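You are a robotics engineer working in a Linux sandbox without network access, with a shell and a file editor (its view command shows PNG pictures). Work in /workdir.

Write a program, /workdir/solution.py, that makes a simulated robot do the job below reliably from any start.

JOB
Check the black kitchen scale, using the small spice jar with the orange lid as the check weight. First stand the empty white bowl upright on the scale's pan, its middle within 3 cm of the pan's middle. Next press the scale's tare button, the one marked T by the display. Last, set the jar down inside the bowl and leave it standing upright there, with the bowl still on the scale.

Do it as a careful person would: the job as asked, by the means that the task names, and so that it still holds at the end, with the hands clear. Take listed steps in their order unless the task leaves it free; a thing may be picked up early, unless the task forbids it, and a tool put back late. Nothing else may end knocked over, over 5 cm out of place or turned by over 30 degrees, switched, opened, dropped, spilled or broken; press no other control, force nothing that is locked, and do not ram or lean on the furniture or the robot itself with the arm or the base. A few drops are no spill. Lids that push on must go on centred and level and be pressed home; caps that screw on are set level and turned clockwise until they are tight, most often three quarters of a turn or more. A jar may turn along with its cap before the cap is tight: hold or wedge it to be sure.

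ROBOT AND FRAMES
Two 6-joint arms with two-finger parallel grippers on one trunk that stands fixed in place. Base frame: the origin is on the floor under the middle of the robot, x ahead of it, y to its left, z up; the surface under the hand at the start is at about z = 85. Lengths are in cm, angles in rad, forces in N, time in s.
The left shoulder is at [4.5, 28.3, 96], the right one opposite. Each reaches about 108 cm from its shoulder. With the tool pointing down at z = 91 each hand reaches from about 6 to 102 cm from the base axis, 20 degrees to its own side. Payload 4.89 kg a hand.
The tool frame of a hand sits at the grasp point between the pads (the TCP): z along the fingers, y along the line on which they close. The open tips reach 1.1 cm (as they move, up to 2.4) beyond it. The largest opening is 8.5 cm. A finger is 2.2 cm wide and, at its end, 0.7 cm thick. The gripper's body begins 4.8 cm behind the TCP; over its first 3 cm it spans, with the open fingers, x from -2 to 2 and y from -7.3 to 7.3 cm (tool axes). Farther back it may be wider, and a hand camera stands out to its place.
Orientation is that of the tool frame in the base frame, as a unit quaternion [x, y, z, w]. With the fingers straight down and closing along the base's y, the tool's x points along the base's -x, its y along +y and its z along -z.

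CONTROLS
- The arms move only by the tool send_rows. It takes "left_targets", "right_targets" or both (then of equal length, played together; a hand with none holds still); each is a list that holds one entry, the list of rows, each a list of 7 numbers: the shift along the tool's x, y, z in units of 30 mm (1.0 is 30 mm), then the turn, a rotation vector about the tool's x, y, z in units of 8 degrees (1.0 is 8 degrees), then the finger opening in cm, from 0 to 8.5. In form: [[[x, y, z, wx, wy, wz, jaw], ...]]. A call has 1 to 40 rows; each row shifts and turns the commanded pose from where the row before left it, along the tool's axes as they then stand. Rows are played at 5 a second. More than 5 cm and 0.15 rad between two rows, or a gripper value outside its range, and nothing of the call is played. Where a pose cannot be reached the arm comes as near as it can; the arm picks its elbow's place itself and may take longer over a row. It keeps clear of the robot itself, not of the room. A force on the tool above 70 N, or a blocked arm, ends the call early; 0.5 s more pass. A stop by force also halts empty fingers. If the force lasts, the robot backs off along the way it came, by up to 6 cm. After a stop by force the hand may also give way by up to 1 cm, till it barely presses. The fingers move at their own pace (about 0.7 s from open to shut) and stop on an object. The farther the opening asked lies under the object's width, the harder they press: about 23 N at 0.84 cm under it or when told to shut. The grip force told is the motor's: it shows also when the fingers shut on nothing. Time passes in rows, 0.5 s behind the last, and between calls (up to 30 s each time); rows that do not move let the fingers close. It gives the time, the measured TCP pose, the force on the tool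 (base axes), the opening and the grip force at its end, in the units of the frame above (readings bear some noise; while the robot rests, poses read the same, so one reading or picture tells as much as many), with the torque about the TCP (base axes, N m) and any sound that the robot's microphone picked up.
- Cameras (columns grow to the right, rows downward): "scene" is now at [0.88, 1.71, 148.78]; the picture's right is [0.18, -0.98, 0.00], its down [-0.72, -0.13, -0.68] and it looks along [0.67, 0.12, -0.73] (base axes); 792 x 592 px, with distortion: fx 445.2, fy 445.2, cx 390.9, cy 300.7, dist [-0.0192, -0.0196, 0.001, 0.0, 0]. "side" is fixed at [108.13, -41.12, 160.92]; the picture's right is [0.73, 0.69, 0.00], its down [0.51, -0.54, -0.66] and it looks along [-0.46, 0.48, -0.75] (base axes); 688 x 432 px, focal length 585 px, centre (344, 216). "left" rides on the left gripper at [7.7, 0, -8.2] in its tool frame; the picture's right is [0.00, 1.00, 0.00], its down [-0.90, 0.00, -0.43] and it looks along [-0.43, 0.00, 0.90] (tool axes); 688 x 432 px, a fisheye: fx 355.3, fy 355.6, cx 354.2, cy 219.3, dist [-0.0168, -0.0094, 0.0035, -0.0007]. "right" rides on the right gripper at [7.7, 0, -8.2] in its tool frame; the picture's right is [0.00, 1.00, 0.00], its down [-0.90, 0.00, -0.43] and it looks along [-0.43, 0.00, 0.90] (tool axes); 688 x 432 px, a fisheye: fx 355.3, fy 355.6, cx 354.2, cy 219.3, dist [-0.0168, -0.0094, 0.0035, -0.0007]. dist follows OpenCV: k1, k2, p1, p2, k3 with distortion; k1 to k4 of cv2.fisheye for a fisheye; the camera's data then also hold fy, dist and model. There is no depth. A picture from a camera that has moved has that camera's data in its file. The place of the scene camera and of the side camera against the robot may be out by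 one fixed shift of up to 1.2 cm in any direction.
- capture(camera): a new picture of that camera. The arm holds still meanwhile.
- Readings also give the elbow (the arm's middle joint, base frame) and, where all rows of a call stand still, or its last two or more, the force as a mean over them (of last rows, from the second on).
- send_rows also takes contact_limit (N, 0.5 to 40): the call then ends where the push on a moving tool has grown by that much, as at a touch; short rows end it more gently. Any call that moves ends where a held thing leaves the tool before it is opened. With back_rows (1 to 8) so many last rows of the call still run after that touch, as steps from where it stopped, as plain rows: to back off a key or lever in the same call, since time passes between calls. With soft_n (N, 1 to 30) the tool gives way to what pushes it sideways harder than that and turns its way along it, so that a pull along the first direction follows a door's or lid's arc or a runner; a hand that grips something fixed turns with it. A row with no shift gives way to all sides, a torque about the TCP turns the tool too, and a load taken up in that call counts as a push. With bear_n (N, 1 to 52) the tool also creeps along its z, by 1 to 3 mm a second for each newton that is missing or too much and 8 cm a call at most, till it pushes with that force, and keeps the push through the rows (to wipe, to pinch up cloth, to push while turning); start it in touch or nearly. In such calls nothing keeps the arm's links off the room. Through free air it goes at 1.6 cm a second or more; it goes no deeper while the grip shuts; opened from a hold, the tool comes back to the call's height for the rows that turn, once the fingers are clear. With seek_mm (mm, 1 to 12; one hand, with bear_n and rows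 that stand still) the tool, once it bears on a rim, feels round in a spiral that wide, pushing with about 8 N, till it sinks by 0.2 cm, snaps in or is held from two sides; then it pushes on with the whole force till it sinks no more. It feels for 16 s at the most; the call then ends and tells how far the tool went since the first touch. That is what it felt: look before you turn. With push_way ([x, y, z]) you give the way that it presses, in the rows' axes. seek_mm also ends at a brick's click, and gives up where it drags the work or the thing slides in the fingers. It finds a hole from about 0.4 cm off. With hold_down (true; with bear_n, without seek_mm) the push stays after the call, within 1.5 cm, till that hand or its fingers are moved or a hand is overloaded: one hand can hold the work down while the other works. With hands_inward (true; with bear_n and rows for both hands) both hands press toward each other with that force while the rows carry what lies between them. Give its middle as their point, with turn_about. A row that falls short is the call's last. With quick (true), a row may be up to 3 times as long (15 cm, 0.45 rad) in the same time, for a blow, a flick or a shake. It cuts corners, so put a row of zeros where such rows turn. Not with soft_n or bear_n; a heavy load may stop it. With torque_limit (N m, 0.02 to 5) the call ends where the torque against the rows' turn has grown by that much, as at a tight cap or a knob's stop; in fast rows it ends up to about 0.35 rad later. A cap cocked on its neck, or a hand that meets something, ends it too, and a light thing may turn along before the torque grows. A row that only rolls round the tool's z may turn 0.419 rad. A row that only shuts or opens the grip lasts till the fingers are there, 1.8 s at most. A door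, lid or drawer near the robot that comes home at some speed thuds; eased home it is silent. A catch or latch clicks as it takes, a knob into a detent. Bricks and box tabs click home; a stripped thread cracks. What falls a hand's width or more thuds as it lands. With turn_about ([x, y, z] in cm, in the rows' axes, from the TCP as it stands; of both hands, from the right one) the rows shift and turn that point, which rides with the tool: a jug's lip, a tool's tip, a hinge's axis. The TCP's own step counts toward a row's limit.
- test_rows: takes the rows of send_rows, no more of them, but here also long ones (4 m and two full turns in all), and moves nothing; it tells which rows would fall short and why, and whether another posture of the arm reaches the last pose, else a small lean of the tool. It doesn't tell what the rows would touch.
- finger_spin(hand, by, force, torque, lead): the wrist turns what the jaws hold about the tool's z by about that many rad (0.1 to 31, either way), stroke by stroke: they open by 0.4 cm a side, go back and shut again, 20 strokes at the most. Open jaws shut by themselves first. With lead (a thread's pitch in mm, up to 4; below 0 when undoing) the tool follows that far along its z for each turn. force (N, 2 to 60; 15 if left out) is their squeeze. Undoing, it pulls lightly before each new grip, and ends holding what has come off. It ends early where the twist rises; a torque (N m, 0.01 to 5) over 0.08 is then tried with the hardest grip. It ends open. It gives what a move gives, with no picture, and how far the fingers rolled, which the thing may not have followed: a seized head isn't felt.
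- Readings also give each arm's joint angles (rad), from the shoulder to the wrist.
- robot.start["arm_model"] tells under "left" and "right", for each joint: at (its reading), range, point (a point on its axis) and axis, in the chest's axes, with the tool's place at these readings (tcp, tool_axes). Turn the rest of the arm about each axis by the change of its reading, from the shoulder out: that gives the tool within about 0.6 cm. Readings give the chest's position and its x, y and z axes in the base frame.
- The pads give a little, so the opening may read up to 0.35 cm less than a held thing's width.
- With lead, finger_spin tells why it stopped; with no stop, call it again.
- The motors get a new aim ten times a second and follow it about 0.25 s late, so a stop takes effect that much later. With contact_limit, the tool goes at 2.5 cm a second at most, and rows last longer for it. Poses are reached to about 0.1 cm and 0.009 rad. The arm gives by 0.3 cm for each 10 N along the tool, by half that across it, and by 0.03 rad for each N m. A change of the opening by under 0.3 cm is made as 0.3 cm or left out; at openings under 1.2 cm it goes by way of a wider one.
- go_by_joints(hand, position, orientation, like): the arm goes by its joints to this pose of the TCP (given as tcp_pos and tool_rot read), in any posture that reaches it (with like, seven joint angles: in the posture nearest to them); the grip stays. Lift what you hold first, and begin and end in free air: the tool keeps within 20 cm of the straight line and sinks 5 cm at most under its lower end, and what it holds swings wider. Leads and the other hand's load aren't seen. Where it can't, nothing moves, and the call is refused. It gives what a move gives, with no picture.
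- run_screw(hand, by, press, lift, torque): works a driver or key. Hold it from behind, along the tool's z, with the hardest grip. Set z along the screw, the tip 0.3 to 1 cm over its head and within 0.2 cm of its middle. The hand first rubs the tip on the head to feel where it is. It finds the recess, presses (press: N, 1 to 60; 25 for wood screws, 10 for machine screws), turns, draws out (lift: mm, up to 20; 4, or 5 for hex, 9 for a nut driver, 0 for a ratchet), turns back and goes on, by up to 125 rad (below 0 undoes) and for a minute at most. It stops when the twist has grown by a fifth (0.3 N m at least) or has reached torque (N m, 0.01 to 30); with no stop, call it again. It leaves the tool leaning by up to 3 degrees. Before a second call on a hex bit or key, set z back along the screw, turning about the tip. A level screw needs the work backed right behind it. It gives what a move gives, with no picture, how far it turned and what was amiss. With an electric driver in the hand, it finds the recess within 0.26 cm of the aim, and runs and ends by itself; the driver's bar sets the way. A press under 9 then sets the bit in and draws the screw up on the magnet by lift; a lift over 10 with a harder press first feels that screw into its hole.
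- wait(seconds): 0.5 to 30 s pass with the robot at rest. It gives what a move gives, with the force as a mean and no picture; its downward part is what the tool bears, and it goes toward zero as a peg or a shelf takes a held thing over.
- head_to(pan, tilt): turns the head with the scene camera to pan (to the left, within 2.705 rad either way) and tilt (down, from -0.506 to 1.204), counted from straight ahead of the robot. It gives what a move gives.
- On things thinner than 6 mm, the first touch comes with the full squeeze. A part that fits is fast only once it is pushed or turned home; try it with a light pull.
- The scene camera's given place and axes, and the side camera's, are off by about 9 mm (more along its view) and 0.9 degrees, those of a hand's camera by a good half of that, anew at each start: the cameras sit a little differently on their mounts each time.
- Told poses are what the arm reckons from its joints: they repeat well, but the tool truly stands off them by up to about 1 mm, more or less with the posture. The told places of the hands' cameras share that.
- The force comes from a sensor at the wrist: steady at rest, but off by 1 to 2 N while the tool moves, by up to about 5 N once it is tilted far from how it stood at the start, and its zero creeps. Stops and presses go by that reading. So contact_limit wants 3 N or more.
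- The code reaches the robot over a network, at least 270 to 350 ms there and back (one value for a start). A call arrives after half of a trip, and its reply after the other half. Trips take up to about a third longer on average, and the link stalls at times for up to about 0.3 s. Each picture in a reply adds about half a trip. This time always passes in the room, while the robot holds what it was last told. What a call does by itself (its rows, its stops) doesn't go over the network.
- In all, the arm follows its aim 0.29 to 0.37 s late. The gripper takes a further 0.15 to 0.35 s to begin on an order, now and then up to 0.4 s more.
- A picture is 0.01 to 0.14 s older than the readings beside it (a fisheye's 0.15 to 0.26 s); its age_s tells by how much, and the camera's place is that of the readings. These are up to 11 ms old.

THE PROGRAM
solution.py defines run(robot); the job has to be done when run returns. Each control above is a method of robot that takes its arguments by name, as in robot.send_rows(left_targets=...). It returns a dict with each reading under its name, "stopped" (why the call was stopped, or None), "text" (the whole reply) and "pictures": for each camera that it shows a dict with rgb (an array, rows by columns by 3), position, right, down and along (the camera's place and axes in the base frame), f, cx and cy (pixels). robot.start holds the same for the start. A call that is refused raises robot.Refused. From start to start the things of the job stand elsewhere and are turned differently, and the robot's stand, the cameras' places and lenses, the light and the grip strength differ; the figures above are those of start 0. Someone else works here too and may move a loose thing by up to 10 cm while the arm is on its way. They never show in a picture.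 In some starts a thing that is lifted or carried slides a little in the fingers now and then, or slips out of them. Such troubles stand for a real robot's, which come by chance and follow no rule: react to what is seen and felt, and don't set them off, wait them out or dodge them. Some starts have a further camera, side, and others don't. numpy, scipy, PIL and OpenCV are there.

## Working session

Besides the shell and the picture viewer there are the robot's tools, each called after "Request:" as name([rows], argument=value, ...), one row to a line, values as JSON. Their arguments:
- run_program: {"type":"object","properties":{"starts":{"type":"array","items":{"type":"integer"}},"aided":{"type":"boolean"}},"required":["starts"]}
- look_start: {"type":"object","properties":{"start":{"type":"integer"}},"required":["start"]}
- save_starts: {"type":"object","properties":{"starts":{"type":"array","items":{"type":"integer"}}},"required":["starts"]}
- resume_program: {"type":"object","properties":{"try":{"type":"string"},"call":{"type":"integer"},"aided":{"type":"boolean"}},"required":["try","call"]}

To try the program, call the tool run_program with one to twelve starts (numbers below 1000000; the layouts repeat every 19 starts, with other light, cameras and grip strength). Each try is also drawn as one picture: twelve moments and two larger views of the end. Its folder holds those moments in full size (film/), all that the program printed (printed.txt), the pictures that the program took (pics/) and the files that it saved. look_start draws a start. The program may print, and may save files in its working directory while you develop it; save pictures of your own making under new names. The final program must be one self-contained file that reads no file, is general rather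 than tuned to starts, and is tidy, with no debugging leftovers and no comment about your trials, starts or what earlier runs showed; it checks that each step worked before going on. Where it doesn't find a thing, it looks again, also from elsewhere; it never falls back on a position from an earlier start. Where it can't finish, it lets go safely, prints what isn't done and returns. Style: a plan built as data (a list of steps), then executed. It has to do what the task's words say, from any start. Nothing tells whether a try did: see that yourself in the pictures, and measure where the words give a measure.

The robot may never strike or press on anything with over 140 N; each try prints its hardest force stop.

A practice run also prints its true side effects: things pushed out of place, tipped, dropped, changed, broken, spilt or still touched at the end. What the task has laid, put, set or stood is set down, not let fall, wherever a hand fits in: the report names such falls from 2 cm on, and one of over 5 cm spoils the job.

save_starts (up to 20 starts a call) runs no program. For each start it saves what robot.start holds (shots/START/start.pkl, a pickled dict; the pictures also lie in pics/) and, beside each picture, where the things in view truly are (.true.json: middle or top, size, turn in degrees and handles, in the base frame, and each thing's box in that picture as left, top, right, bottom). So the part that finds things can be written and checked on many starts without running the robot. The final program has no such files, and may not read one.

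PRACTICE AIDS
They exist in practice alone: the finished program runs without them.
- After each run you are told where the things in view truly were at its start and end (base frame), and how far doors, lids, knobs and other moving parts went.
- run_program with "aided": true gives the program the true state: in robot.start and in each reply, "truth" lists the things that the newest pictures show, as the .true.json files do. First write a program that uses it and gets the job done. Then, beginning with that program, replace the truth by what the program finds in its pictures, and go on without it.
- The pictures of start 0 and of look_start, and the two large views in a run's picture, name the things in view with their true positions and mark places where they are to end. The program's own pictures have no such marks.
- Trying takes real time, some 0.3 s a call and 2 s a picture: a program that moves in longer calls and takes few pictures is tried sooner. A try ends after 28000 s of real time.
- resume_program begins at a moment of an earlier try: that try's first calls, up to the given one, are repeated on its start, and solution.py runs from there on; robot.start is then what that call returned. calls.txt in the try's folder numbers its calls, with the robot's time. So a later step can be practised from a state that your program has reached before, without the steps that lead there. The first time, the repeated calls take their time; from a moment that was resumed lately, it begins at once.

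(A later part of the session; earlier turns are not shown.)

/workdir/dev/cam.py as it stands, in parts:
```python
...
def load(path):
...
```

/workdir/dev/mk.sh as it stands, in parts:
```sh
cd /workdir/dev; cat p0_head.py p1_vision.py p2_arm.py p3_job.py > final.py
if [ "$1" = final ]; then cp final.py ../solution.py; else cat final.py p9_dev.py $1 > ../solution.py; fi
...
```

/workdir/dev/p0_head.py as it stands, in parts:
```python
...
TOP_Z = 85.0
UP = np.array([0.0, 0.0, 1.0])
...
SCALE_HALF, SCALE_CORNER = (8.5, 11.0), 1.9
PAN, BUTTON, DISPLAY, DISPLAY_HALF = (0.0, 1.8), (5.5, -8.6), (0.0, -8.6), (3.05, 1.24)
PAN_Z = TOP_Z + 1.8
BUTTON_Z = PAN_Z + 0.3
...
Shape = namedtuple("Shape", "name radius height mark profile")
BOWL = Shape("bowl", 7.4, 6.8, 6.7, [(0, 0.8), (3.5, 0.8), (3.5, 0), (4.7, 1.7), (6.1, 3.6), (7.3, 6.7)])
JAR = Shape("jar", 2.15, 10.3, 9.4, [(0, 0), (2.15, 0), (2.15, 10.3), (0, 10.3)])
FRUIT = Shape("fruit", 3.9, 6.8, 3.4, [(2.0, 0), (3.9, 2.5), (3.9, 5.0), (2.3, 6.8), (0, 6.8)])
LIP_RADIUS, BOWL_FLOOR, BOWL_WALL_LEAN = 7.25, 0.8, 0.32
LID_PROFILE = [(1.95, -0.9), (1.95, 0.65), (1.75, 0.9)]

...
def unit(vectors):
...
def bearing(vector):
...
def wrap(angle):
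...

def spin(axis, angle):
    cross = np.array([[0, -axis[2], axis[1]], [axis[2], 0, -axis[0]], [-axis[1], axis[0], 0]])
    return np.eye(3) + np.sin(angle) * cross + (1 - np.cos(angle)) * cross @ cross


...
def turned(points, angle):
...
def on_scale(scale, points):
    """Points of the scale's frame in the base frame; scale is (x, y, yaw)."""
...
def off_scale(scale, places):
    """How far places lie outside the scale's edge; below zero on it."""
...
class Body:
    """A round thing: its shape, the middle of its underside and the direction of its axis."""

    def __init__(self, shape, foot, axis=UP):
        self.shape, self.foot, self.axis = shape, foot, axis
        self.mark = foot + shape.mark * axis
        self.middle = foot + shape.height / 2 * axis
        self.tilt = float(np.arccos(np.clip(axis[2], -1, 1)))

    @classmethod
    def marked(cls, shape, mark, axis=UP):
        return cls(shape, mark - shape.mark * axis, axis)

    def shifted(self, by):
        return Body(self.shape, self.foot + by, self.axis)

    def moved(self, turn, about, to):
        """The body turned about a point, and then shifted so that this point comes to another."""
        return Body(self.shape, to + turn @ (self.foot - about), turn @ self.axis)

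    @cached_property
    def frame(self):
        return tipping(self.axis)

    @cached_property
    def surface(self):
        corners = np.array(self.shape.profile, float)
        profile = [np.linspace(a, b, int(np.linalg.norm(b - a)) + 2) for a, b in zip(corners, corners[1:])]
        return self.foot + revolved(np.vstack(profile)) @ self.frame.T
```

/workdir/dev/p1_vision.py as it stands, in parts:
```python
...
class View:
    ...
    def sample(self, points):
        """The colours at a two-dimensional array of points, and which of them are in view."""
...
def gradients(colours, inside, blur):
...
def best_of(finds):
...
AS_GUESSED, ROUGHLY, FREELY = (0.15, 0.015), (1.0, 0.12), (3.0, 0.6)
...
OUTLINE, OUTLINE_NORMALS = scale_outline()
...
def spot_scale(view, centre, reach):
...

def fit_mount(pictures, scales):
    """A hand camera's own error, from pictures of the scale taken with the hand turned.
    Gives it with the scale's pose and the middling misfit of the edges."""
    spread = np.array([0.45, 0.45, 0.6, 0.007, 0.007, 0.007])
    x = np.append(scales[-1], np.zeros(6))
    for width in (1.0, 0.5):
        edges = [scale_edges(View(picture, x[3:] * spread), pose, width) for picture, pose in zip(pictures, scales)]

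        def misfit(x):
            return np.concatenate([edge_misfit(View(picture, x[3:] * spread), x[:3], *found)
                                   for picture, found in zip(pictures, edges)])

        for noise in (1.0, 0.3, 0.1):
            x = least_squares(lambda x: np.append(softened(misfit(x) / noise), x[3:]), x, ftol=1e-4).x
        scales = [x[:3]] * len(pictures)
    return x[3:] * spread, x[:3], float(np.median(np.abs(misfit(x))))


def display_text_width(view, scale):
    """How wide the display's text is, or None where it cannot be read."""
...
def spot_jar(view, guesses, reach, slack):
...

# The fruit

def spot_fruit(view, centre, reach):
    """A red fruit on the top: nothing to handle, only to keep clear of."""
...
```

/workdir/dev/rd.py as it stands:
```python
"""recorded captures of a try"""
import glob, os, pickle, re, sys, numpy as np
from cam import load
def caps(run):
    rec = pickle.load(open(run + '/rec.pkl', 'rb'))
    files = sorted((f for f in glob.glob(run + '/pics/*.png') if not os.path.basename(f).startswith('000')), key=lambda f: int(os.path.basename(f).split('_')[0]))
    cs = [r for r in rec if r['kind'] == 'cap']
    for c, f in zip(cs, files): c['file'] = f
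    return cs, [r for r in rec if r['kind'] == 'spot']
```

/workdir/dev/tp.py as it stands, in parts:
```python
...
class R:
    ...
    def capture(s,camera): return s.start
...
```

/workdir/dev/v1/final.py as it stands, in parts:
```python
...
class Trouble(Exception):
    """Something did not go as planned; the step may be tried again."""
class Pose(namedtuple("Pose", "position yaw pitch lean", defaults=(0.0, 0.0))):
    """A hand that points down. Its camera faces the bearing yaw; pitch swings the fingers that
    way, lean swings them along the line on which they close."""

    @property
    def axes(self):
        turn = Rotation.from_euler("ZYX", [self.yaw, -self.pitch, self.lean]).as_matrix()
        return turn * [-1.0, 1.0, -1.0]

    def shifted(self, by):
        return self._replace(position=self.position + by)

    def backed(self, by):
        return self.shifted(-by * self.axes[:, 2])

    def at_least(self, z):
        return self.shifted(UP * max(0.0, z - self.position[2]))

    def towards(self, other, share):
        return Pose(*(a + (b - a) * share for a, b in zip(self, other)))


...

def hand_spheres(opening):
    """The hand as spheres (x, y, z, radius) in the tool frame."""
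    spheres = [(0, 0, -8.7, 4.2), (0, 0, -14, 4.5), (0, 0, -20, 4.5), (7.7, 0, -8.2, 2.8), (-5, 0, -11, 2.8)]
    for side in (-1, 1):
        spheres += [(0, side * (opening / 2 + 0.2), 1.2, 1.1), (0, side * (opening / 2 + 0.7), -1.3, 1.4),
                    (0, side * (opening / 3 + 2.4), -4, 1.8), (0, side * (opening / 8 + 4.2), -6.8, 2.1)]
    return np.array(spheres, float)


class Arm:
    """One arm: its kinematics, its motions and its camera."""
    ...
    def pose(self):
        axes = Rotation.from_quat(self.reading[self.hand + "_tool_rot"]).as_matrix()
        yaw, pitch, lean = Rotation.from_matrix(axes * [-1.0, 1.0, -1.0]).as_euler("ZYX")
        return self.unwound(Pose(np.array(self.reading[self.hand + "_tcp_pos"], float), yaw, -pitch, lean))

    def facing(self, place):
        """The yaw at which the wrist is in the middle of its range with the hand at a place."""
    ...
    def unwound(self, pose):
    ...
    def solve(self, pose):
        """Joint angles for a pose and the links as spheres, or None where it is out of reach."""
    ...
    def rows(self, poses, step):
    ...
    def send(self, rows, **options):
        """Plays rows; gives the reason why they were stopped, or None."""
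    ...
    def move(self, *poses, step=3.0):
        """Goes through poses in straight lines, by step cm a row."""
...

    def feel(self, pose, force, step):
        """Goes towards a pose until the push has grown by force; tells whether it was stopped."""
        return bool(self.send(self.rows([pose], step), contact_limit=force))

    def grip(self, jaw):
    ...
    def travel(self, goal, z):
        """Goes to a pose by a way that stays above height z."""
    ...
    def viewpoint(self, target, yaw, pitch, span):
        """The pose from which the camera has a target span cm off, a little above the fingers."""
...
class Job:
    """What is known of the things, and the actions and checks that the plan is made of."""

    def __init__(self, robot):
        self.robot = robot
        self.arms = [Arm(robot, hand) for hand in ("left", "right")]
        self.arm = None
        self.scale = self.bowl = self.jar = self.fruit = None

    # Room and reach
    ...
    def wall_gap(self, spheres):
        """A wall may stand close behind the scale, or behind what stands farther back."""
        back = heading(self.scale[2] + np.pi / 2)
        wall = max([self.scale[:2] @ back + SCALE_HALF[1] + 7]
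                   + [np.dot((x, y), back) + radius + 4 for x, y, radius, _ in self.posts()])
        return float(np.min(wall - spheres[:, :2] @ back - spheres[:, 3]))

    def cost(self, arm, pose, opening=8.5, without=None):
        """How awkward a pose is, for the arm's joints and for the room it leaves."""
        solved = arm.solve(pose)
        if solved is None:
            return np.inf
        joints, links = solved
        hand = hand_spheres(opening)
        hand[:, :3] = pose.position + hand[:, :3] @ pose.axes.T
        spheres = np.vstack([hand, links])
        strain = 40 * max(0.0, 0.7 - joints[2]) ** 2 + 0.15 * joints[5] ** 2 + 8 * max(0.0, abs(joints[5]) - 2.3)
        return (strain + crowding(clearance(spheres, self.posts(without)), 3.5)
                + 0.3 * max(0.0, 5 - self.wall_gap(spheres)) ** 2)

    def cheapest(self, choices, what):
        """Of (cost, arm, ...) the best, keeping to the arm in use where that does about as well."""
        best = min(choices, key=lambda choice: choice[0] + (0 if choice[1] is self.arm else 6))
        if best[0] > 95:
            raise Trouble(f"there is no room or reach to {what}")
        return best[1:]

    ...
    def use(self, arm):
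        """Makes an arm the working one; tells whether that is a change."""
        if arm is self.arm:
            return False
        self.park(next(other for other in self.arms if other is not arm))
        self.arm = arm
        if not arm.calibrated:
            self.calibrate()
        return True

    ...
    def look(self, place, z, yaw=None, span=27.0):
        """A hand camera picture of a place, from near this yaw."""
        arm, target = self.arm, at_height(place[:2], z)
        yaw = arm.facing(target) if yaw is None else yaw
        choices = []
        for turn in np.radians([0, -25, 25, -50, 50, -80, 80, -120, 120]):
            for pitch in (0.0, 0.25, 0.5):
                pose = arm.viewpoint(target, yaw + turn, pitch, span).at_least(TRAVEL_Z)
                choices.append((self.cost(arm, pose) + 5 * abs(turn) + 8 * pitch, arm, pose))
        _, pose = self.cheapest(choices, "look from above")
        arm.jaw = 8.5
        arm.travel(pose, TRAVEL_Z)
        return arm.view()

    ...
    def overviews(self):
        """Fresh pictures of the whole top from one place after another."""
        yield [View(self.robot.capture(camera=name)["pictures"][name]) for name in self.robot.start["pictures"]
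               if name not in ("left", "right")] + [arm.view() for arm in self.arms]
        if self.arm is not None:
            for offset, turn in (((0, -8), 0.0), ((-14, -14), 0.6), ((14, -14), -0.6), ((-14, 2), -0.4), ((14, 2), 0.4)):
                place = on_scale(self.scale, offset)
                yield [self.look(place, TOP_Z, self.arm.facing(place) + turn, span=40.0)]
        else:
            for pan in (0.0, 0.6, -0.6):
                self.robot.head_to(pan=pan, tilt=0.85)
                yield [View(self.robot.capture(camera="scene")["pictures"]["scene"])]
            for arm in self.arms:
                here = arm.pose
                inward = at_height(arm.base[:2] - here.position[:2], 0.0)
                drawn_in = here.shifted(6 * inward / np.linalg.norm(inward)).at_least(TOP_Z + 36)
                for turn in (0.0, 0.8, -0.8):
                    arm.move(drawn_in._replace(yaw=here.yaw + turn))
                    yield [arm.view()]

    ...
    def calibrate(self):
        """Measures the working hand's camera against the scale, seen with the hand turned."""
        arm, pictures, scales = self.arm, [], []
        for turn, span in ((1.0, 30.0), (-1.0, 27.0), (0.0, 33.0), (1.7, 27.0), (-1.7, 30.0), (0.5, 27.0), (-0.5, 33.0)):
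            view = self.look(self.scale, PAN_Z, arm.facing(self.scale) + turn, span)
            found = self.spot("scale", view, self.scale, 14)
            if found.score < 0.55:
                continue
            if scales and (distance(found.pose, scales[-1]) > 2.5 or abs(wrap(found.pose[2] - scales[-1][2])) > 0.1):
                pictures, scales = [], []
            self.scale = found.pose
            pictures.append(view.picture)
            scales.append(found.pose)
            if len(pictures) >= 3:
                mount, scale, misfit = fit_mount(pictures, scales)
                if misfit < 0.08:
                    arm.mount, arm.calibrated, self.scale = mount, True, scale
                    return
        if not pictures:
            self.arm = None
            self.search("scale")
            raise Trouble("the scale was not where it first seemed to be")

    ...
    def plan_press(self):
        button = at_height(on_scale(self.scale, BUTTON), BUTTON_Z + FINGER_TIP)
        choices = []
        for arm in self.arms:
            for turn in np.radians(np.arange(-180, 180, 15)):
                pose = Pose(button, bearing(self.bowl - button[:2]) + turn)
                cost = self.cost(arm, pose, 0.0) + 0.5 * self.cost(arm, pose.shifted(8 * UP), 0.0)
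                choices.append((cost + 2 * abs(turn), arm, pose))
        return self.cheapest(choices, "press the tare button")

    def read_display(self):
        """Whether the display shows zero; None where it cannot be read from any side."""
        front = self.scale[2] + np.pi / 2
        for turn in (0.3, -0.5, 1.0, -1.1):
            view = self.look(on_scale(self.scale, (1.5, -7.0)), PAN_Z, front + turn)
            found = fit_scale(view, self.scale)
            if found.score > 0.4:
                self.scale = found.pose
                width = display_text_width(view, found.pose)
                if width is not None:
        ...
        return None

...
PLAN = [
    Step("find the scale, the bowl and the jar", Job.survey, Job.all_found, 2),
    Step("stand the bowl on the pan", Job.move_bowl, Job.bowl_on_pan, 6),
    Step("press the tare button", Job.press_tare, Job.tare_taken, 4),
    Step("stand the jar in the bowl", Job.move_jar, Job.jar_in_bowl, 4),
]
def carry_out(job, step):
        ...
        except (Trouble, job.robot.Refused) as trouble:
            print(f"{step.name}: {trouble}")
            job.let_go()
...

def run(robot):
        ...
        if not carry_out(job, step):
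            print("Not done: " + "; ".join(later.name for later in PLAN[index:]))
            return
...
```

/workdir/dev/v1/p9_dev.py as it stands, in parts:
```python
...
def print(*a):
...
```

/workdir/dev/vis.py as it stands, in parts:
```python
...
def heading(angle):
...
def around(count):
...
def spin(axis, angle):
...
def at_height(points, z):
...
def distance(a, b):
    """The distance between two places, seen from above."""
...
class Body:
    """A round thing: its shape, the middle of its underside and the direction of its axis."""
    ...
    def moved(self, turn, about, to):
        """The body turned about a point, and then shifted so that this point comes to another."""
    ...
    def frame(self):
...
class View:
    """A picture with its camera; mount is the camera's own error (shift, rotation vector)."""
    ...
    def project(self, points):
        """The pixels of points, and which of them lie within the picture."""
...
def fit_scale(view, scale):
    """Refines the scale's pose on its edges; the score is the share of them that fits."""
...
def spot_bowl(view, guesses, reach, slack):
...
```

```bash
cd /workdir/dev && cat > t7.py <<'E'
from rd import *
import vis as F, time, cv2
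from scipy.spatial.transform import Rotation
np.set_printoptions(precision=2,suppress=True,linewidth=200)
ims=[]
for s in (1,2,4,5,6,7,8,9,10,11):
    cs, sp = caps(f'../runs/005_start{s}')
    mounts=pickle.load(open(f'/tmp/mount{s}.pkl','rb')); out=[]
    for c in cs:
        if not c['jaw'] or c['cam'] not in mounts or not 0.5<c['jaw'][c['cam']]<2: continue
        pos,yaw,pitch,lean=c['pose'][c['cam']]
        axes=Rotation.from_euler("ZYX", [yaw, -pitch, lean]).as_matrix()*[-1,1,-1]
        side=-np.sign(lean); d=yaw+side*np.pi/2
        g=F.Body(F.BOWL,F.at_height(pos[:2]-6.95*F.heading(d),pos[2]-6.1))
        v=F.View(load(c['file']),mounts[c['cam']]); t=time.time()
        gs=[g.moved(F.spin(axes[:,1],a)@F.spin(axes[:,0],b),pos,pos+axes[:,2]*sl) for a in (0,-.15,.15,-.3,.3) for b in (0,-.15,.15,-.3,.3) for sl in (0,1.3)]
        f=F.spot_bowl(v,gs,1.2,F.ROUGHLY)
        tr=c['truth']['cereal bowl']
        out.append('%.2f %s tilt %.0f/%d'%(f.score,f.pose.middle-tr['centre'],np.degrees(f.pose.tilt),tr['tilt']))
        sc=F.fit_scale(v,c['job']['scale']); out[-1]+=' sc %.2f/%.2f'%(sc.score,F.distance(sc.pose,c['job']['scale']))
        if len(out)==2 and len(ims)<6:
            im=v.picture['rgb'].copy()
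            for u in v.project(f.pose.mark+7.25*F.heading(F.around(60))@f.pose.frame[:,:2].T)[0]: cv2.circle(im,(int(u[0]),int(u[1])),2,(255,0,0),-1)
            ims.append(cv2.resize(im,None,fx=.7,fy=.7))
    print(s,out[:3],'t%.2f'%(time.time()-t))
cv2.imwrite('/tmp/a.png',np.vstack([np.hstack(ims[:3]),np.hstack(ims[3:6])])[...,::-1])
E
python3 t7.py
```

```text
1 ['0.66 [ 0.51  1.07 -0.08] tilt 10/8 sc 0.00/0.00', '0.68 [-0.13  0.22 -0.11] tilt 14/8 sc 0.69/0.07', '0.67 [-0.16  0.09  0.01] tilt 13/8 sc 0.64/0.05'] t0.21
2 ['0.60 [ 0.01 -0.27  0.53] tilt 8/9 sc 0.00/0.00', '0.64 [-0.15 -0.35  0.27] tilt 11/8 sc 0.74/0.10', '0.62 [-0.17 -0.41  0.26] tilt 11/8 sc 0.66/0.07'] t0.20
4 ['0.67 [-0.11 -0.04  0.49] tilt 8/8 sc 0.34/0.55', '0.73 [0.16 0.11 0.4 ] tilt 8/8 sc 0.74/0.04', '0.68 [-0.32  0.02  0.13] tilt 12/8 sc 0.69/0.05'] t0.20
5 ['0.63 [-0.09 -0.08  0.43] tilt 8/8 sc 0.00/0.00', '0.63 [0.21 0.51 0.25] tilt 8/8 sc 0.66/0.10', '0.62 [-0.19 -0.51  0.5 ] tilt 8/8 sc 0.63/0.11'] t0.21
6 ['0.63 [-0.04  0.34  0.06] tilt 10/8 sc 0.00/0.00', '0.64 [-0.05  0.39  0.1 ] tilt 9/7 sc 0.57/0.08', '0.61 [-0.03  0.29  0.14] tilt 9/7 sc 0.52/0.11'] t0.20
7 ['0.65 [-0.05 -0.38  0.47] tilt 8/7 sc 0.00/0.00', '0.68 [-0.21 -0.16  0.06] tilt 13/7 sc 0.66/0.61', '0.64 [-0.19 -0.65  0.47] tilt 9/7 sc 0.57/0.63'] t0.20
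8 ['0.64 [-0.21 -0.03 -0.13] tilt 14/8 sc 0.00/0.00', '0.66 [-0.23 -0.13  0.01] tilt 12/8 sc 0.61/0.04', '0.64 [-0.26 -0.16  0.04] tilt 12/7 sc 0.54/0.06'] t0.21
9 ['0.65 [ 0.01 -0.35  0.46] tilt 8/7 sc 0.00/0.00', '0.67 [-0.24 -0.37  0.34] tilt 10/8 sc 0.66/0.03', '0.69 [-0.42 -0.78  0.24] tilt 14/8 sc 0.63/0.02'] t0.20
10 ['0.66 [-0.35 -0.48  0.18] tilt 11/8 sc 0.00/0.00', '0.70 [-0.38 -0.45  0.14] tilt 10/7 sc 0.63/0.04', '0.70 [-0.38 -0.48  0.14] tilt 11/7 sc 0.57/0.06'] t0.20
11 ['0.68 [-0.02 -0.65  0.48] tilt 9/8 sc 0.00/0.00', '0.73 [-0.1  -0.86  0.47] tilt 10/8 sc 0.59/0.10', '0.70 [-0.19 -0.91  0.34] tilt 11/9 sc 0.53/0.09'] t0.21
```

View /tmp/a.png

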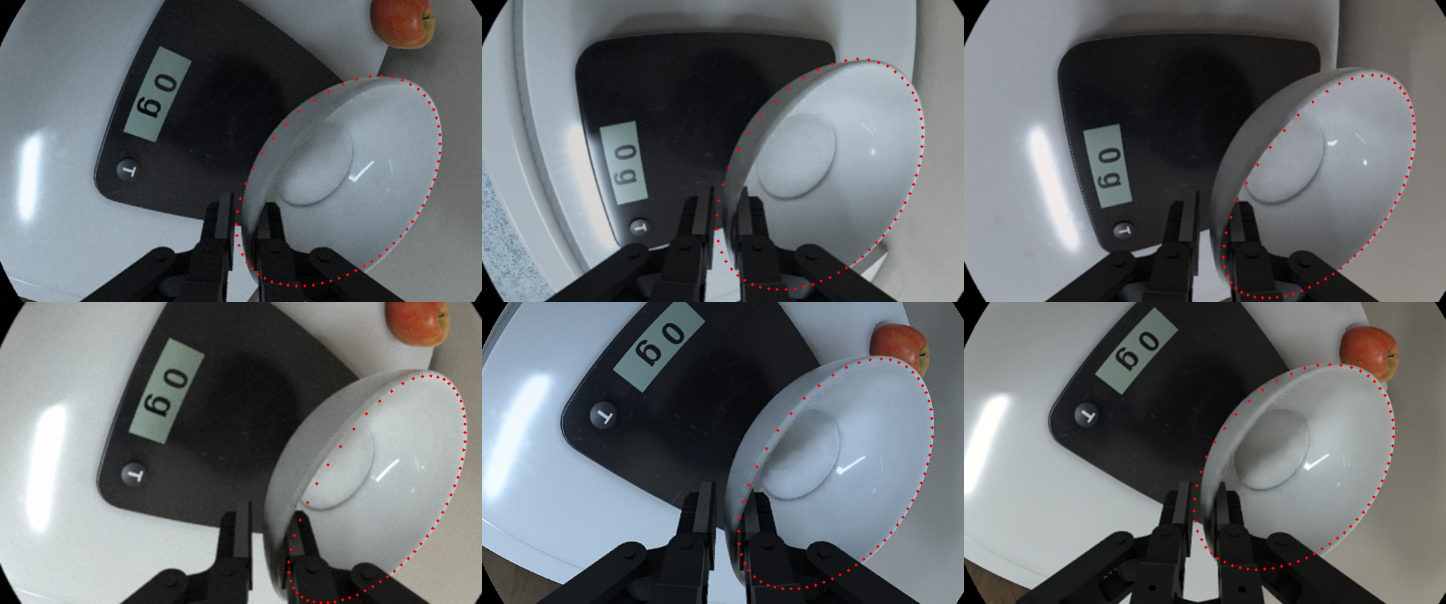

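```bash
cd /workdir/dev && python3 - <<'E'
s=open('p2_arm.py').read()
s=s.replace('''    @property
    def axes(self):
        turn = Rotation.from_euler("ZYX", [self.yaw, -self.pitch, self.lean]).as_matrix()
        return turn * [-1.0, 1.0, -1.0]
''','''    @classmethod
    def of(cls, position, axes):
        yaw, pitch, lean = Rotation.from_matrix(axes * [-1.0, 1.0, -1.0]).as_euler("ZYX")
        return cls(position, yaw, -pitch, lean)

    @property
    def axes(self):
        return Rotation.from_euler("ZYX", [self.yaw, -self.pitch, self.lean]).as_matrix() * [-1.0, 1.0, -1.0]

    def moved(self, turn, about, to):
        return Pose.of(to + turn @ (self.position - about), turn @ self.axes)
''')
s=s[:s.index("def spin(axis")]+s[s.index("def hand_spheres"):]
s=s.replace('''        yaw, pitch, lean = Rotation.from_matrix(axes * [-1.0, 1.0, -1.0]).as_euler("ZYX")
        return self.unwound(Pose(np.array(self.reading[self.hand + "_tcp_pos"], float), yaw, -pitch, lean))
''','''        return self.unwound(Pose.of(np.array(self.reading[self.hand + "_tcp_pos"], float), axes))

    @property
    def gripping(self):
        return self.opening > 0.25 and self.reading[self.hand + "_grasp_force"] > 6.0

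    def heard(self, sound):
        return any(line.startswith("heard") and sound in line for line in self.reading["text"].splitlines())
''')
s=s.replace('''    def feel(self, pose, force, step):
        """Goes towards a pose until the push has grown by force; tells whether it was stopped."""
        return bool(self.send(self.rows([pose], step), contact_limit=force))
''','''    def feel(self, *poses, force=4.0, step=0.5):
        """Goes through poses until the push has grown by force; tells whether it was stopped."""
        return bool(self.send(self.rows(poses, step), contact_limit=force))
''')
s=s.replace("    spheres = [(0, 0, -8.7, 4.2)","    spheres = [(0, 0, -9.0, 4.2)")
open('p2_arm.py','w').write(s)
s=open('p0_head.py').read()
s=s.replace("[(0, 0.8), (3.5, 0.8), (3.5, 0), (4.7, 1.7), (6.1, 3.6), (7.3, 6.7)]","((0, 0.8), (3.5, 0.8), (3.5, 0), (4.7, 1.7), (6.1, 3.6), (7.3, 6.7))")
s=s.replace("[(0, 0), (2.15, 0), (2.15, 10.3), (0, 10.3)]","((0, 0), (2.15, 0), (2.15, 10.3), (0, 10.3))")
s=s.replace("[(2.0, 0), (3.9, 2.5), (3.9, 5.0), (2.3, 6.8), (0, 6.8)]","((2.0, 0), (3.9, 2.5), (3.9, 5.0), (2.3, 6.8), (0, 6.8))")
s=s.replace("LID_PROFILE = [(1.95, -0.9), (1.95, 0.65), (1.75, 0.9)]","LID_PROFILE = ((1.95, -0.9), (1.95, 0.65), (1.75, 0.9))")
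open('p0_head.py','w').write(s)
E
cat > p3_job.py <<'E'

# ---------------------------------------------------------------- the job

TRAVEL_Z = TOP_Z + 18.5
CARRY_Z = PAN_Z + 2.7
FINGER_TIP = 2.3
RIM_GRIP_RADIUS, RIM_GRIP_HEIGHT = 6.95, 6.1
JAR_GRIP_HEIGHT = 6.3
OPEN = {BOWL: 4.5, JAR: 7.5}
SHUT = {BOWL: 0.0, JAR: 3.4}
GRIPPED_WIDTH = {BOWL: (0.4, 1.9), JAR: (3.7, 4.7)}


def grips(body):
    """Ways to take hold of a thing, each with what counts against it: the bowl by its wall,
    the jar deep between the fingers, round the glass."""
    if body.shape is BOWL:
        own = [(Pose(at_height(RIM_GRIP_RADIUS * heading(angle), RIM_GRIP_HEIGHT), angle - side * np.pi / 2, 0.0,
                     -side * BOWL_WALL_LEAN), 0.0) for angle in around(24) for side in (1, -1)]
    elif body.tilt < 0.25:
        own = [(Pose(JAR_GRIP_HEIGHT * UP, yaw, pitch), 15 * pitch) for yaw in around(24) for pitch in (0.0, 0.3)]
    else:
        own = [(Pose(height * UP, bearing(body.axis) + turn, pitch), 4 * abs(pitch) + abs(height - 5.8))
               for turn in (0.0, np.pi) for pitch in np.arange(-1.4, 1.5, 0.2) for height in (4.8, 5.8, 6.6)]
    poses = [(pose.moved(body.frame, np.zeros(3), body.foot), against) for pose, against in own]
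    return [(pose, against) for pose, against in poses if abs(pose.pitch) < 1.0]


def standing(hand, body, foot, yaw):
    """The pose at this yaw of a hand that holds a body, with the body upright and its foot at a place."""
    level = hand.moved(body.frame.T, body.foot, foot)
    return level.moved(spin(UP, yaw - level.yaw), foot, foot)


def crowding(gap, wanted, least):
    return 8 * max(0.0, 1 - gap / wanted) ** 2 + (100.0 if gap < least else 0.0)


class Job:
    """What is known of the things, and the actions and checks that the plan is made of."""

    def __init__(self, robot):
        self.robot = robot
        self.arms = [Arm(robot, hand) for hand in ("left", "right")]
        self.arm = None
        self.scale = None
        self.known = {}
        self.held = None
        self.pick_places = []
        self.set_down, self.measured = set(), set()
        self.presses, self.tared, self.withdrawn = 0, False, False

    # Room and reach

    @property
    def pan(self):
        return at_height(on_scale(self.scale, PAN), PAN_Z)

    def floor_z(self, places, margin=0.0):
        return np.where(off_scale(self.scale, places) < margin, PAN_Z, TOP_Z)

    def support_z(self, body):
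        """The height of what lies under a thing."""
        bowl = self.known.get(BOWL)
        if body.shape is JAR and bowl is not None and distance(body.foot, bowl.foot) < BOWL.radius:
            return bowl.foot[2] + BOWL_FLOOR
        return float(self.floor_z(body.foot))

    def obstacles(self, without=None):
        """Points on the things that stand about, other than one."""
        return np.vstack([body.surface for shape, body in self.known.items() if shape is not without]
                         + [at_height(on_scale(self.scale, OUTLINE), TOP_Z)])

    def wall_gap(self, spheres):
        """A wall may stand close behind the scale, or behind what stands farther back."""
        back = heading(self.scale[2] + np.pi / 2)
        wall = max([self.scale[:2] @ back + SCALE_HALF[1] + 7]
                   + [body.middle[:2] @ back + body.shape.radius + 4 for body in self.known.values()])
        return float(np.min(wall - spheres[:, :2] @ back - spheres[:, 3]))

    def cost(self, arm, pose, opening=8.5, without=None):
        """How awkward a pose is, for the arm's joints and for the room it leaves."""
        solved = arm.solve(pose)
        if solved is None:
            return np.inf
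        joints, links = solved
        hand = hand_spheres(opening)
        hand[:, :3] = pose.position + hand[:, :3] @ pose.axes.T
        spheres = np.vstack([hand, links])
        centres, radii = spheres[:, :3], spheres[:, 3]
        strain = 40 * max(0.0, 0.7 - joints[2]) ** 2 + 0.15 * joints[5] ** 2 + 8 * max(0.0, abs(joints[5]) - 2.3)
        return (strain + 0.3 * max(0.0, 5 - self.wall_gap(spheres)) ** 2
                + crowding(np.min(cdist(centres, self.obstacles(without)).min(1) - radii), 3.5, 0.2)
                + crowding(np.min(centres[:, 2] - radii - self.floor_z(centres, radii)), 1.0, 0.0))

    def cheapest(self, choices, what):
        """Of (cost, arm, ...) the best, keeping to the arm in use where that does about as well."""
        best = min(choices, key=lambda choice: choice[0] + (0 if choice[1] is self.arm else 6), default=[np.inf])
        if best[0] > 95:
            raise Trouble(f"there is no room or reach to {what}")
        return best[1:]

    def park(self, arm):
        outward = np.sign(arm.base[1])
        places = [at_height(arm.base[:2] + 36 * heading(outward * angle), TOP_Z + 32) for angle in (0.15, -0.15, -0.45)]
        poses = [Pose(place, arm.facing(place)) for place in places]
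        arm.travel(min(poses, key=lambda pose: self.cost(arm, pose) + 0.05 * abs(pose.position[1] - outward * 50)),
                   TRAVEL_Z)

    def use(self, arm):
        """Makes an arm the working one; tells whether that is a change."""
        if arm is self.arm:
            return False
        self.park(next(other for other in self.arms if other is not arm))
        self.arm = arm
        if not arm.calibrated:
            self.calibrate()
        return True

    def reach_for(self, place):
        """Changes to the arm that does best above a place."""
        over = at_height(place, TRAVEL_Z)
        choices = [(self.cost(arm, Pose(over, arm.facing(over) + turn, pitch)) + 8 * pitch + 0.1 * distance(arm.base, over), arm)
                   for arm in self.arms for turn in (0.0, 0.8, -0.8) for pitch in (0.0, 0.5)]
        self.use(*self.cheapest(choices, "look from above"))

    # Looking

    def look(self, target, turn=0.0, span=27.0, unlike=None):
        """A hand camera picture of a point, with the wrist near this turn, and not from where another was taken."""
        arm, choices = self.arm, []
        for aside in np.radians([0, -25, 25, -50, 50, -80, 80, -120, 120]):
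            for pitch in (0.0, 0.25, 0.5):
                pose = arm.viewpoint(target, arm.facing(target) + turn + aside, pitch, span).at_least(TRAVEL_Z)
                apart = np.inf if unlike is None else distance(pose.position + pose.axes @ arm.camera_place, unlike.position)
                choices.append((self.cost(arm, pose) + 5 * abs(aside) + 8 * pitch + 3 * max(0.0, 8 - apart), arm, pose))
        _, pose = self.cheapest(choices, "look from above")
        arm.jaw = 8.5
        arm.travel(pose, TRAVEL_Z)
        return arm.view()

    def spot(self, shape, view, centre, reach):
        """A thing as one picture shows it, upright or else fallen; over 0.6 is the score of a likely find."""
        if shape is FRUIT:
            return spot_fruit(view, centre, reach)
        spot = spot_bowl if shape is BOWL else spot_jar
        upright = [Body(shape, at_height(centre, z)) for z in (TOP_Z, PAN_Z + (BOWL_FLOOR if shape is JAR else 0.0))]
        found = spot(view, upright, reach, ROUGHLY)
        if found.score > 0.75:
            return found
        tilts = ((0.22, 7.7), (0.45, 7.7)) if shape is BOWL else ((1.57, 2.2), (1.57, 4.5), (1.1, 8.5))
        fallen = [Body.marked(shape, at_height(centre, TOP_Z + z), at_height(np.sin(tilt) * heading(angle), np.cos(tilt)))
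                  for tilt, z in tilts for angle in around(8)]
        other = spot(view, fallen, reach, ROUGHLY)
        return other if other.score > found.score + 0.08 else found

    def note(self, shapes, views):
        """Takes the best find of the scale, if it is not known, and of each of these things."""
        if self.scale is None:
            found = best_of(spot_scale(view, (60.0, 0.0), 80) for view in views)
            if found.score < 0.55:
                return
            self.scale = found.pose
        for shape in shapes:
            found = best_of(self.spot(shape, view, self.scale, 42) for view in views)
            if found.score > (0.55 if shape is FRUIT else 0.6):
                self.known[shape] = found.pose

    def overviews(self):
        """Fresh pictures of the whole top from one place after another."""
        yield [View(self.robot.capture(camera=name)["pictures"][name]) for name in self.robot.start["pictures"]
               if name not in ("left", "right")] + [arm.view() for arm in self.arms]
        if self.arm is not None and self.scale is not None:
            for offset, turn in (((0, -8), 0.0), ((-14, -14), 0.6), ((14, -14), -0.6), ((-14, 2), -0.4), ((14, 2), 0.4)):
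                yield [self.look(at_height(on_scale(self.scale, offset), TOP_Z), turn, span=40.0)]
        else:
            for pan in (0.0, 0.6, -0.6):
                self.robot.head_to(pan=pan, tilt=0.85)
                yield [View(self.robot.capture(camera="scene")["pictures"]["scene"])]
            for arm in self.arms:
                here = arm.pose
                drawn_in = here.shifted(6 * unit(at_height(arm.base - here.position, 0.0))).at_least(TOP_Z + 36)
                for turn in (0.0, 0.8, -0.8):
                    arm.move(drawn_in._replace(yaw=here.yaw + turn))
                    yield [arm.view()]

    def search(self, *shapes):
        """Looks about until the scale and these things are found."""
        for views in self.overviews():
            self.note([shape for shape in shapes if shape not in self.known], views)
            if self.scale is not None and all(shape in self.known for shape in shapes):
                return
        missing = ["scale"] if self.scale is None else [shape.name for shape in shapes if shape not in self.known]
        raise Trouble("the " + " and the ".join(missing) + " cannot be found")

    def follow_scale(self, view):
        """Keeps the scale's pose up to date where a picture shows enough of it; tells whether it does."""
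        found = fit_scale(view, self.scale)
        if found.score < 0.5:
            other = spot_scale(view, self.scale, 13)
            same_way = abs(wrap(other.pose[2] - self.scale[2])) < 1.2
            found = other if same_way and other.score > max(0.55, found.score + 0.2) else found
        if found.score > 0.4:
            self.scale = found.pose
        return found.score > 0.4

    def locate(self, shape):
        """Measures a thing's pose from close by, in two pictures from different sides."""
        self.measured.discard(shape)
        span = 27.0 if shape is BOWL else 23.0
        for attempt, turn in enumerate((0.5, -0.8, 0.5, 1.4, -1.5, 0.0)):
            if attempt == 2 or shape not in self.known:
                self.known.pop(shape, None)
                self.search(shape)
                self.reach_for(self.known[shape].mark)
            first = self.look(self.known[shape].mark, turn, span)
            self.note([FRUIT], [first])
            found = self.spot(shape, first, self.known[shape].mark, 18)
            if found.score < 0.6:
                continue
            self.known[shape] = found.pose
            second = self.look(found.pose.mark, turn - np.copysign(1.1, turn), span, unlike=first)
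            found = (fit_bowl if shape is BOWL else fit_jar)([first, second], found.pose, FREELY)
            if found.score > 0.5:
                self.known[shape] = self.at_rest(found.pose, [first, second])
                self.measured.add(shape)
                return [first, second]
        raise Trouble(f"the {shape.name} cannot be made out from close by")

    def at_rest(self, body, views):
        """A measured pose, made exact where the thing stands upright or lies flat."""
        if body.shape is JAR:
            body = with_glass(views, body)
        support = self.support_z(body)
        if body.tilt < 0.14 and abs(body.foot[2] - support) < 1.2:
            return Body(body.shape, at_height(body.mark, support))
        if body.shape is JAR and abs(body.axis[2]) < 0.17 and abs(body.mark[2] - JAR.radius - support) < 0.7:
            return Body.marked(JAR, at_height(body.mark, support + JAR.radius), unit(at_height(body.axis, 0.0)))
        return body

    def calibrate(self):
        """Measures the working hand's camera against the scale, seen with the hand turned."""
        arm, pictures, scales = self.arm, [], []
        for turn, span in ((1.0, 30.0), (-1.0, 27.0), (0.0, 33.0), (1.7, 27.0), (-1.7, 30.0), (0.5, 27.0), (-0.5, 33.0)):
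            view = self.look(at_height(self.scale, PAN_Z), turn, span)
            found = spot_scale(view, self.scale, 14)
            if found.score < 0.55:
                continue
            if scales and (distance(found.pose, scales[-1]) > 2.5 or abs(wrap(found.pose[2] - scales[-1][2])) > 0.1):
                pictures, scales = [], []
            self.scale = found.pose
            pictures.append(view.picture)
            scales.append(found.pose)
            if len(pictures) >= 3:
                mount, scale, misfit = fit_mount(pictures, scales)
                if misfit < 0.05:
                    arm.mount, arm.calibrated, self.scale = mount, True, scale
                    return
        if not pictures and not any(other.calibrated for other in self.arms):
            self.arm = self.scale = None
            raise Trouble("the scale is not where it first seemed to be")

    # Taking, carrying and setting down

    def plan_carry(self, shape, goals):
        """The arm, its grip, the best of the goals (place, what counts against it) and the hand's yaw there."""
        body, choices = self.known[shape], []

        def cost(arm, pose):
            total = self.cost(arm, pose, OPEN[shape], shape)
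            return total if total > 95 else total + self.cost(arm, pose.backed(8), OPEN[shape], shape) / 2

        for arm in self.arms:
            takes = sorted(((cost(arm, grip) + against, grip) for grip, against in grips(body)), key=lambda take: take[0])
            for take_cost, grip in (take for take in takes[:12] if take[0] < 95):
                start = arm.unwound(grip.moved(body.frame.T, grip.position, grip.position)).yaw
                for goal, against in goals:
                    for turn in np.radians(range(-105, 106, 15) if shape is BOWL else range(-180, 180, 30)):
                        put = arm.unwound(standing(grip, body, goal, start + turn))
                        choices.append((take_cost + against + cost(arm, put) + abs(put.yaw - start), arm, grip, goal, put.yaw))
        return self.cheapest(choices, f"carry the {shape.name}")

    def take(self, shape, goals):
        """Grips a thing, watching on the way in that it stays put; gives its goal and the hand's yaw there."""
        if shape not in self.known:
            self.search(shape)
        if self.arm is None:
            self.use(self.plan_carry(shape, goals())[0])
        for _ in self.arms:
            self.locate(shape)
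            arm, grip, goal, yaw = self.plan_carry(shape, goals())
            if not self.use(arm):
                break
        self.measured.discard(shape)
        self.set_down.discard(shape)
        arm.jaw = OPEN[shape]
        arm.travel(grip.backed(9), TRAVEL_Z)
        for back in (4.5, 0.0):
            grip = grip.shifted(self.watch(shape))
            if arm.feel(grip.backed(back)):
                raise Trouble(f"a finger touched something on the way to the {shape.name}")
        if shape is JAR and np.linalg.norm(self.watch(shape)) > 0.7:
            raise Trouble("the jar is not between the fingers")
        arm.grip(SHUT[shape])
        least, most = GRIPPED_WIDTH[shape]
        if not (arm.gripping and least < arm.opening < most):
            raise Trouble(f"the fingers did not close on the {shape.name}")
        body, hand = self.known[shape], arm.pose
        if shape is JAR:
            across = hand.axes[:, 1]
            body = body.shifted(across * ((hand.position - body.middle) @ across))
        self.pick_places.append(body.middle)
        self.held = body.moved(hand.axes.T, hand.position, np.zeros(3))
        return goal, yaw

    def watch(self, shape):
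        """How far a thing is now from where it was thought to be; it must still be about there."""
        body = self.known[shape]
        seen = (spot_bowl if shape is BOWL else spot_jar)(self.arm.view(), [body], 13, AS_GUESSED)
        if seen.score > 0.5:
            self.known[shape] = body.shifted(seen.pose.mark - body.mark)
        if seen.score <= 0.5 or distance(seen.pose.mark, body.mark) > 1.3:
            raise Trouble(f"the {shape.name} is not where it was")
        return seen.pose.mark - body.mark

    @property
    def carried(self):
        hand = self.arm.pose
        return self.held.moved(hand.axes, np.zeros(3), hand.position)

    def route(self, body, goal):
        """The way of a thing's foot as level legs: low, and higher only where something has to be cleared."""
        shape = body.shape
        start = body.foot if body.tilt < 0.5 else self.arm.pose.position
        places = np.linspace(start[:2], goal[:2], int(distance(start, goal)) + 2)
        points = self.obstacles(shape)
        spans = cdist(places, points[:, :2])
        ends = np.minimum(spans[0], spans[-1])
        near = spans < np.where(ends > shape.radius - 0.5, np.minimum(shape.radius + 1.5, ends - 0.2), shape.radius + 1.5)
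        if body.tilt >= 0.5:
            near[0] |= spans[0] < shape.height - 2
        if shape is BOWL:
            near &= spans[0] > shape.radius - 0.5
        heights = np.maximum.accumulate(np.max(np.where(near, points[:, 2] + 2.0, CARRY_Z), 1))
        rim_or_low = np.where(heights > CARRY_Z + 0.5, heights[-1], heights[heights <= CARRY_Z + 0.5].max(initial=CARRY_Z))[1:]
        legs = []
        for height in np.unique(rim_or_low):
            steps = np.flatnonzero(rim_or_low == height)
            for part in np.array_split(steps, len(steps) // 16 + 1):
                legs.append(at_height(places[part[0]:part[-1] + 2], height))
        return legs

    def check_hold(self):
        """Feels and looks how the thing sits in the fingers; tells whether it is still held well."""
        arm, body = self.arm, self.carried
        self.known[body.shape] = body
        if not arm.gripping:
            raise Trouble(f"the {body.shape.name} slipped out of the fingers")
        view, hand = arm.view(), arm.pose
        if body.shape is BOWL:
            turns = [spin(hand.axes[:, 1], roll) @ spin(hand.axes[:, 0], droop)
                     for roll in (0, -0.15, 0.15, -0.3, 0.3) for droop in (0, -0.15, 0.15, -0.3, 0.3)]
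            guesses = [body.moved(turn, hand.position, hand.position + slide * hand.axes[:, 2])
                       for turn in turns for slide in (0.0, 1.3)]
            seen, least = spot_bowl(view, guesses, 1.2, ROUGHLY), 1.5
        else:
            guesses = [body.shifted(-slide * UP) for slide in (0.0, 1.5, 3.0, 4.5)]
            seen, least = spot_jar(view, guesses, 3.0, (1.5, 0.03)), 0.4
        if seen.score > 0.5 and np.linalg.norm(seen.pose.foot - body.foot) > least:
            body = self.known[body.shape] = seen.pose
            self.held = body.moved(hand.axes.T, hand.position, np.zeros(3))
        if body.shape is BOWL:
            self.follow_scale(view)
            return True
        top = body.foot + JAR.height * body.axis
        return (top - hand.position) @ body.axis > 0.5 and (seen.score > 0.5 or arm.opening > 4.05)

    def lead(self, feet, yaws, force=5.0):
        """Moves the held thing upright through places of its foot."""
        hand, body = self.arm.pose, self.carried
        if self.arm.feel(*(standing(hand, body, foot, yaw) for foot, yaw in zip(feet, yaws)), force=force):
            self.check_hold()
            raise Trouble(f"the {body.shape.name} met something on its way")

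    def carry(self, goal, yaw, fussy=True):
        """Takes the held thing to above a place, checking the hold before each leg."""
        arm, body = self.arm, self.carried
        legs = self.route(body, goal)
        if body.tilt > 0.1:
            rise = max(0.0, legs[0][0, 2] - 1.0 - body.surface[:, 2].min())
            if arm.feel(arm.pose.shifted(rise * UP), force=8.0):
                raise Trouble(f"the {body.shape.name} does not come free")
        start = arm.unwound(arm.pose.moved(body.frame.T, body.foot, body.foot)).yaw
        length = max(distance(legs[0][0], goal), 1e-6)
        for leg in legs:
            yaws = [yaw + (start - yaw) * distance(foot, goal) / length for foot in leg]
            if abs(self.carried.foot[2] - leg[0, 2]) > 0.5 or self.carried.tilt > 0.1:
                self.lead(leg[:1], yaws, force=8.0)
            if not self.check_hold() and fussy:
                raise Trouble(f"the {body.shape.name} has slid too far in the fingers")
            self.lead(leg, yaws)

    def lower(self, goal):
        """Lowers the held thing onto a place until it bears there, and lets go of it."""
        arm, shape = self.arm, self.held.shape
        self.lead([at_height(goal, max(self.carried.foot[2], goal[2] + 1.0))], [arm.pose.yaw])
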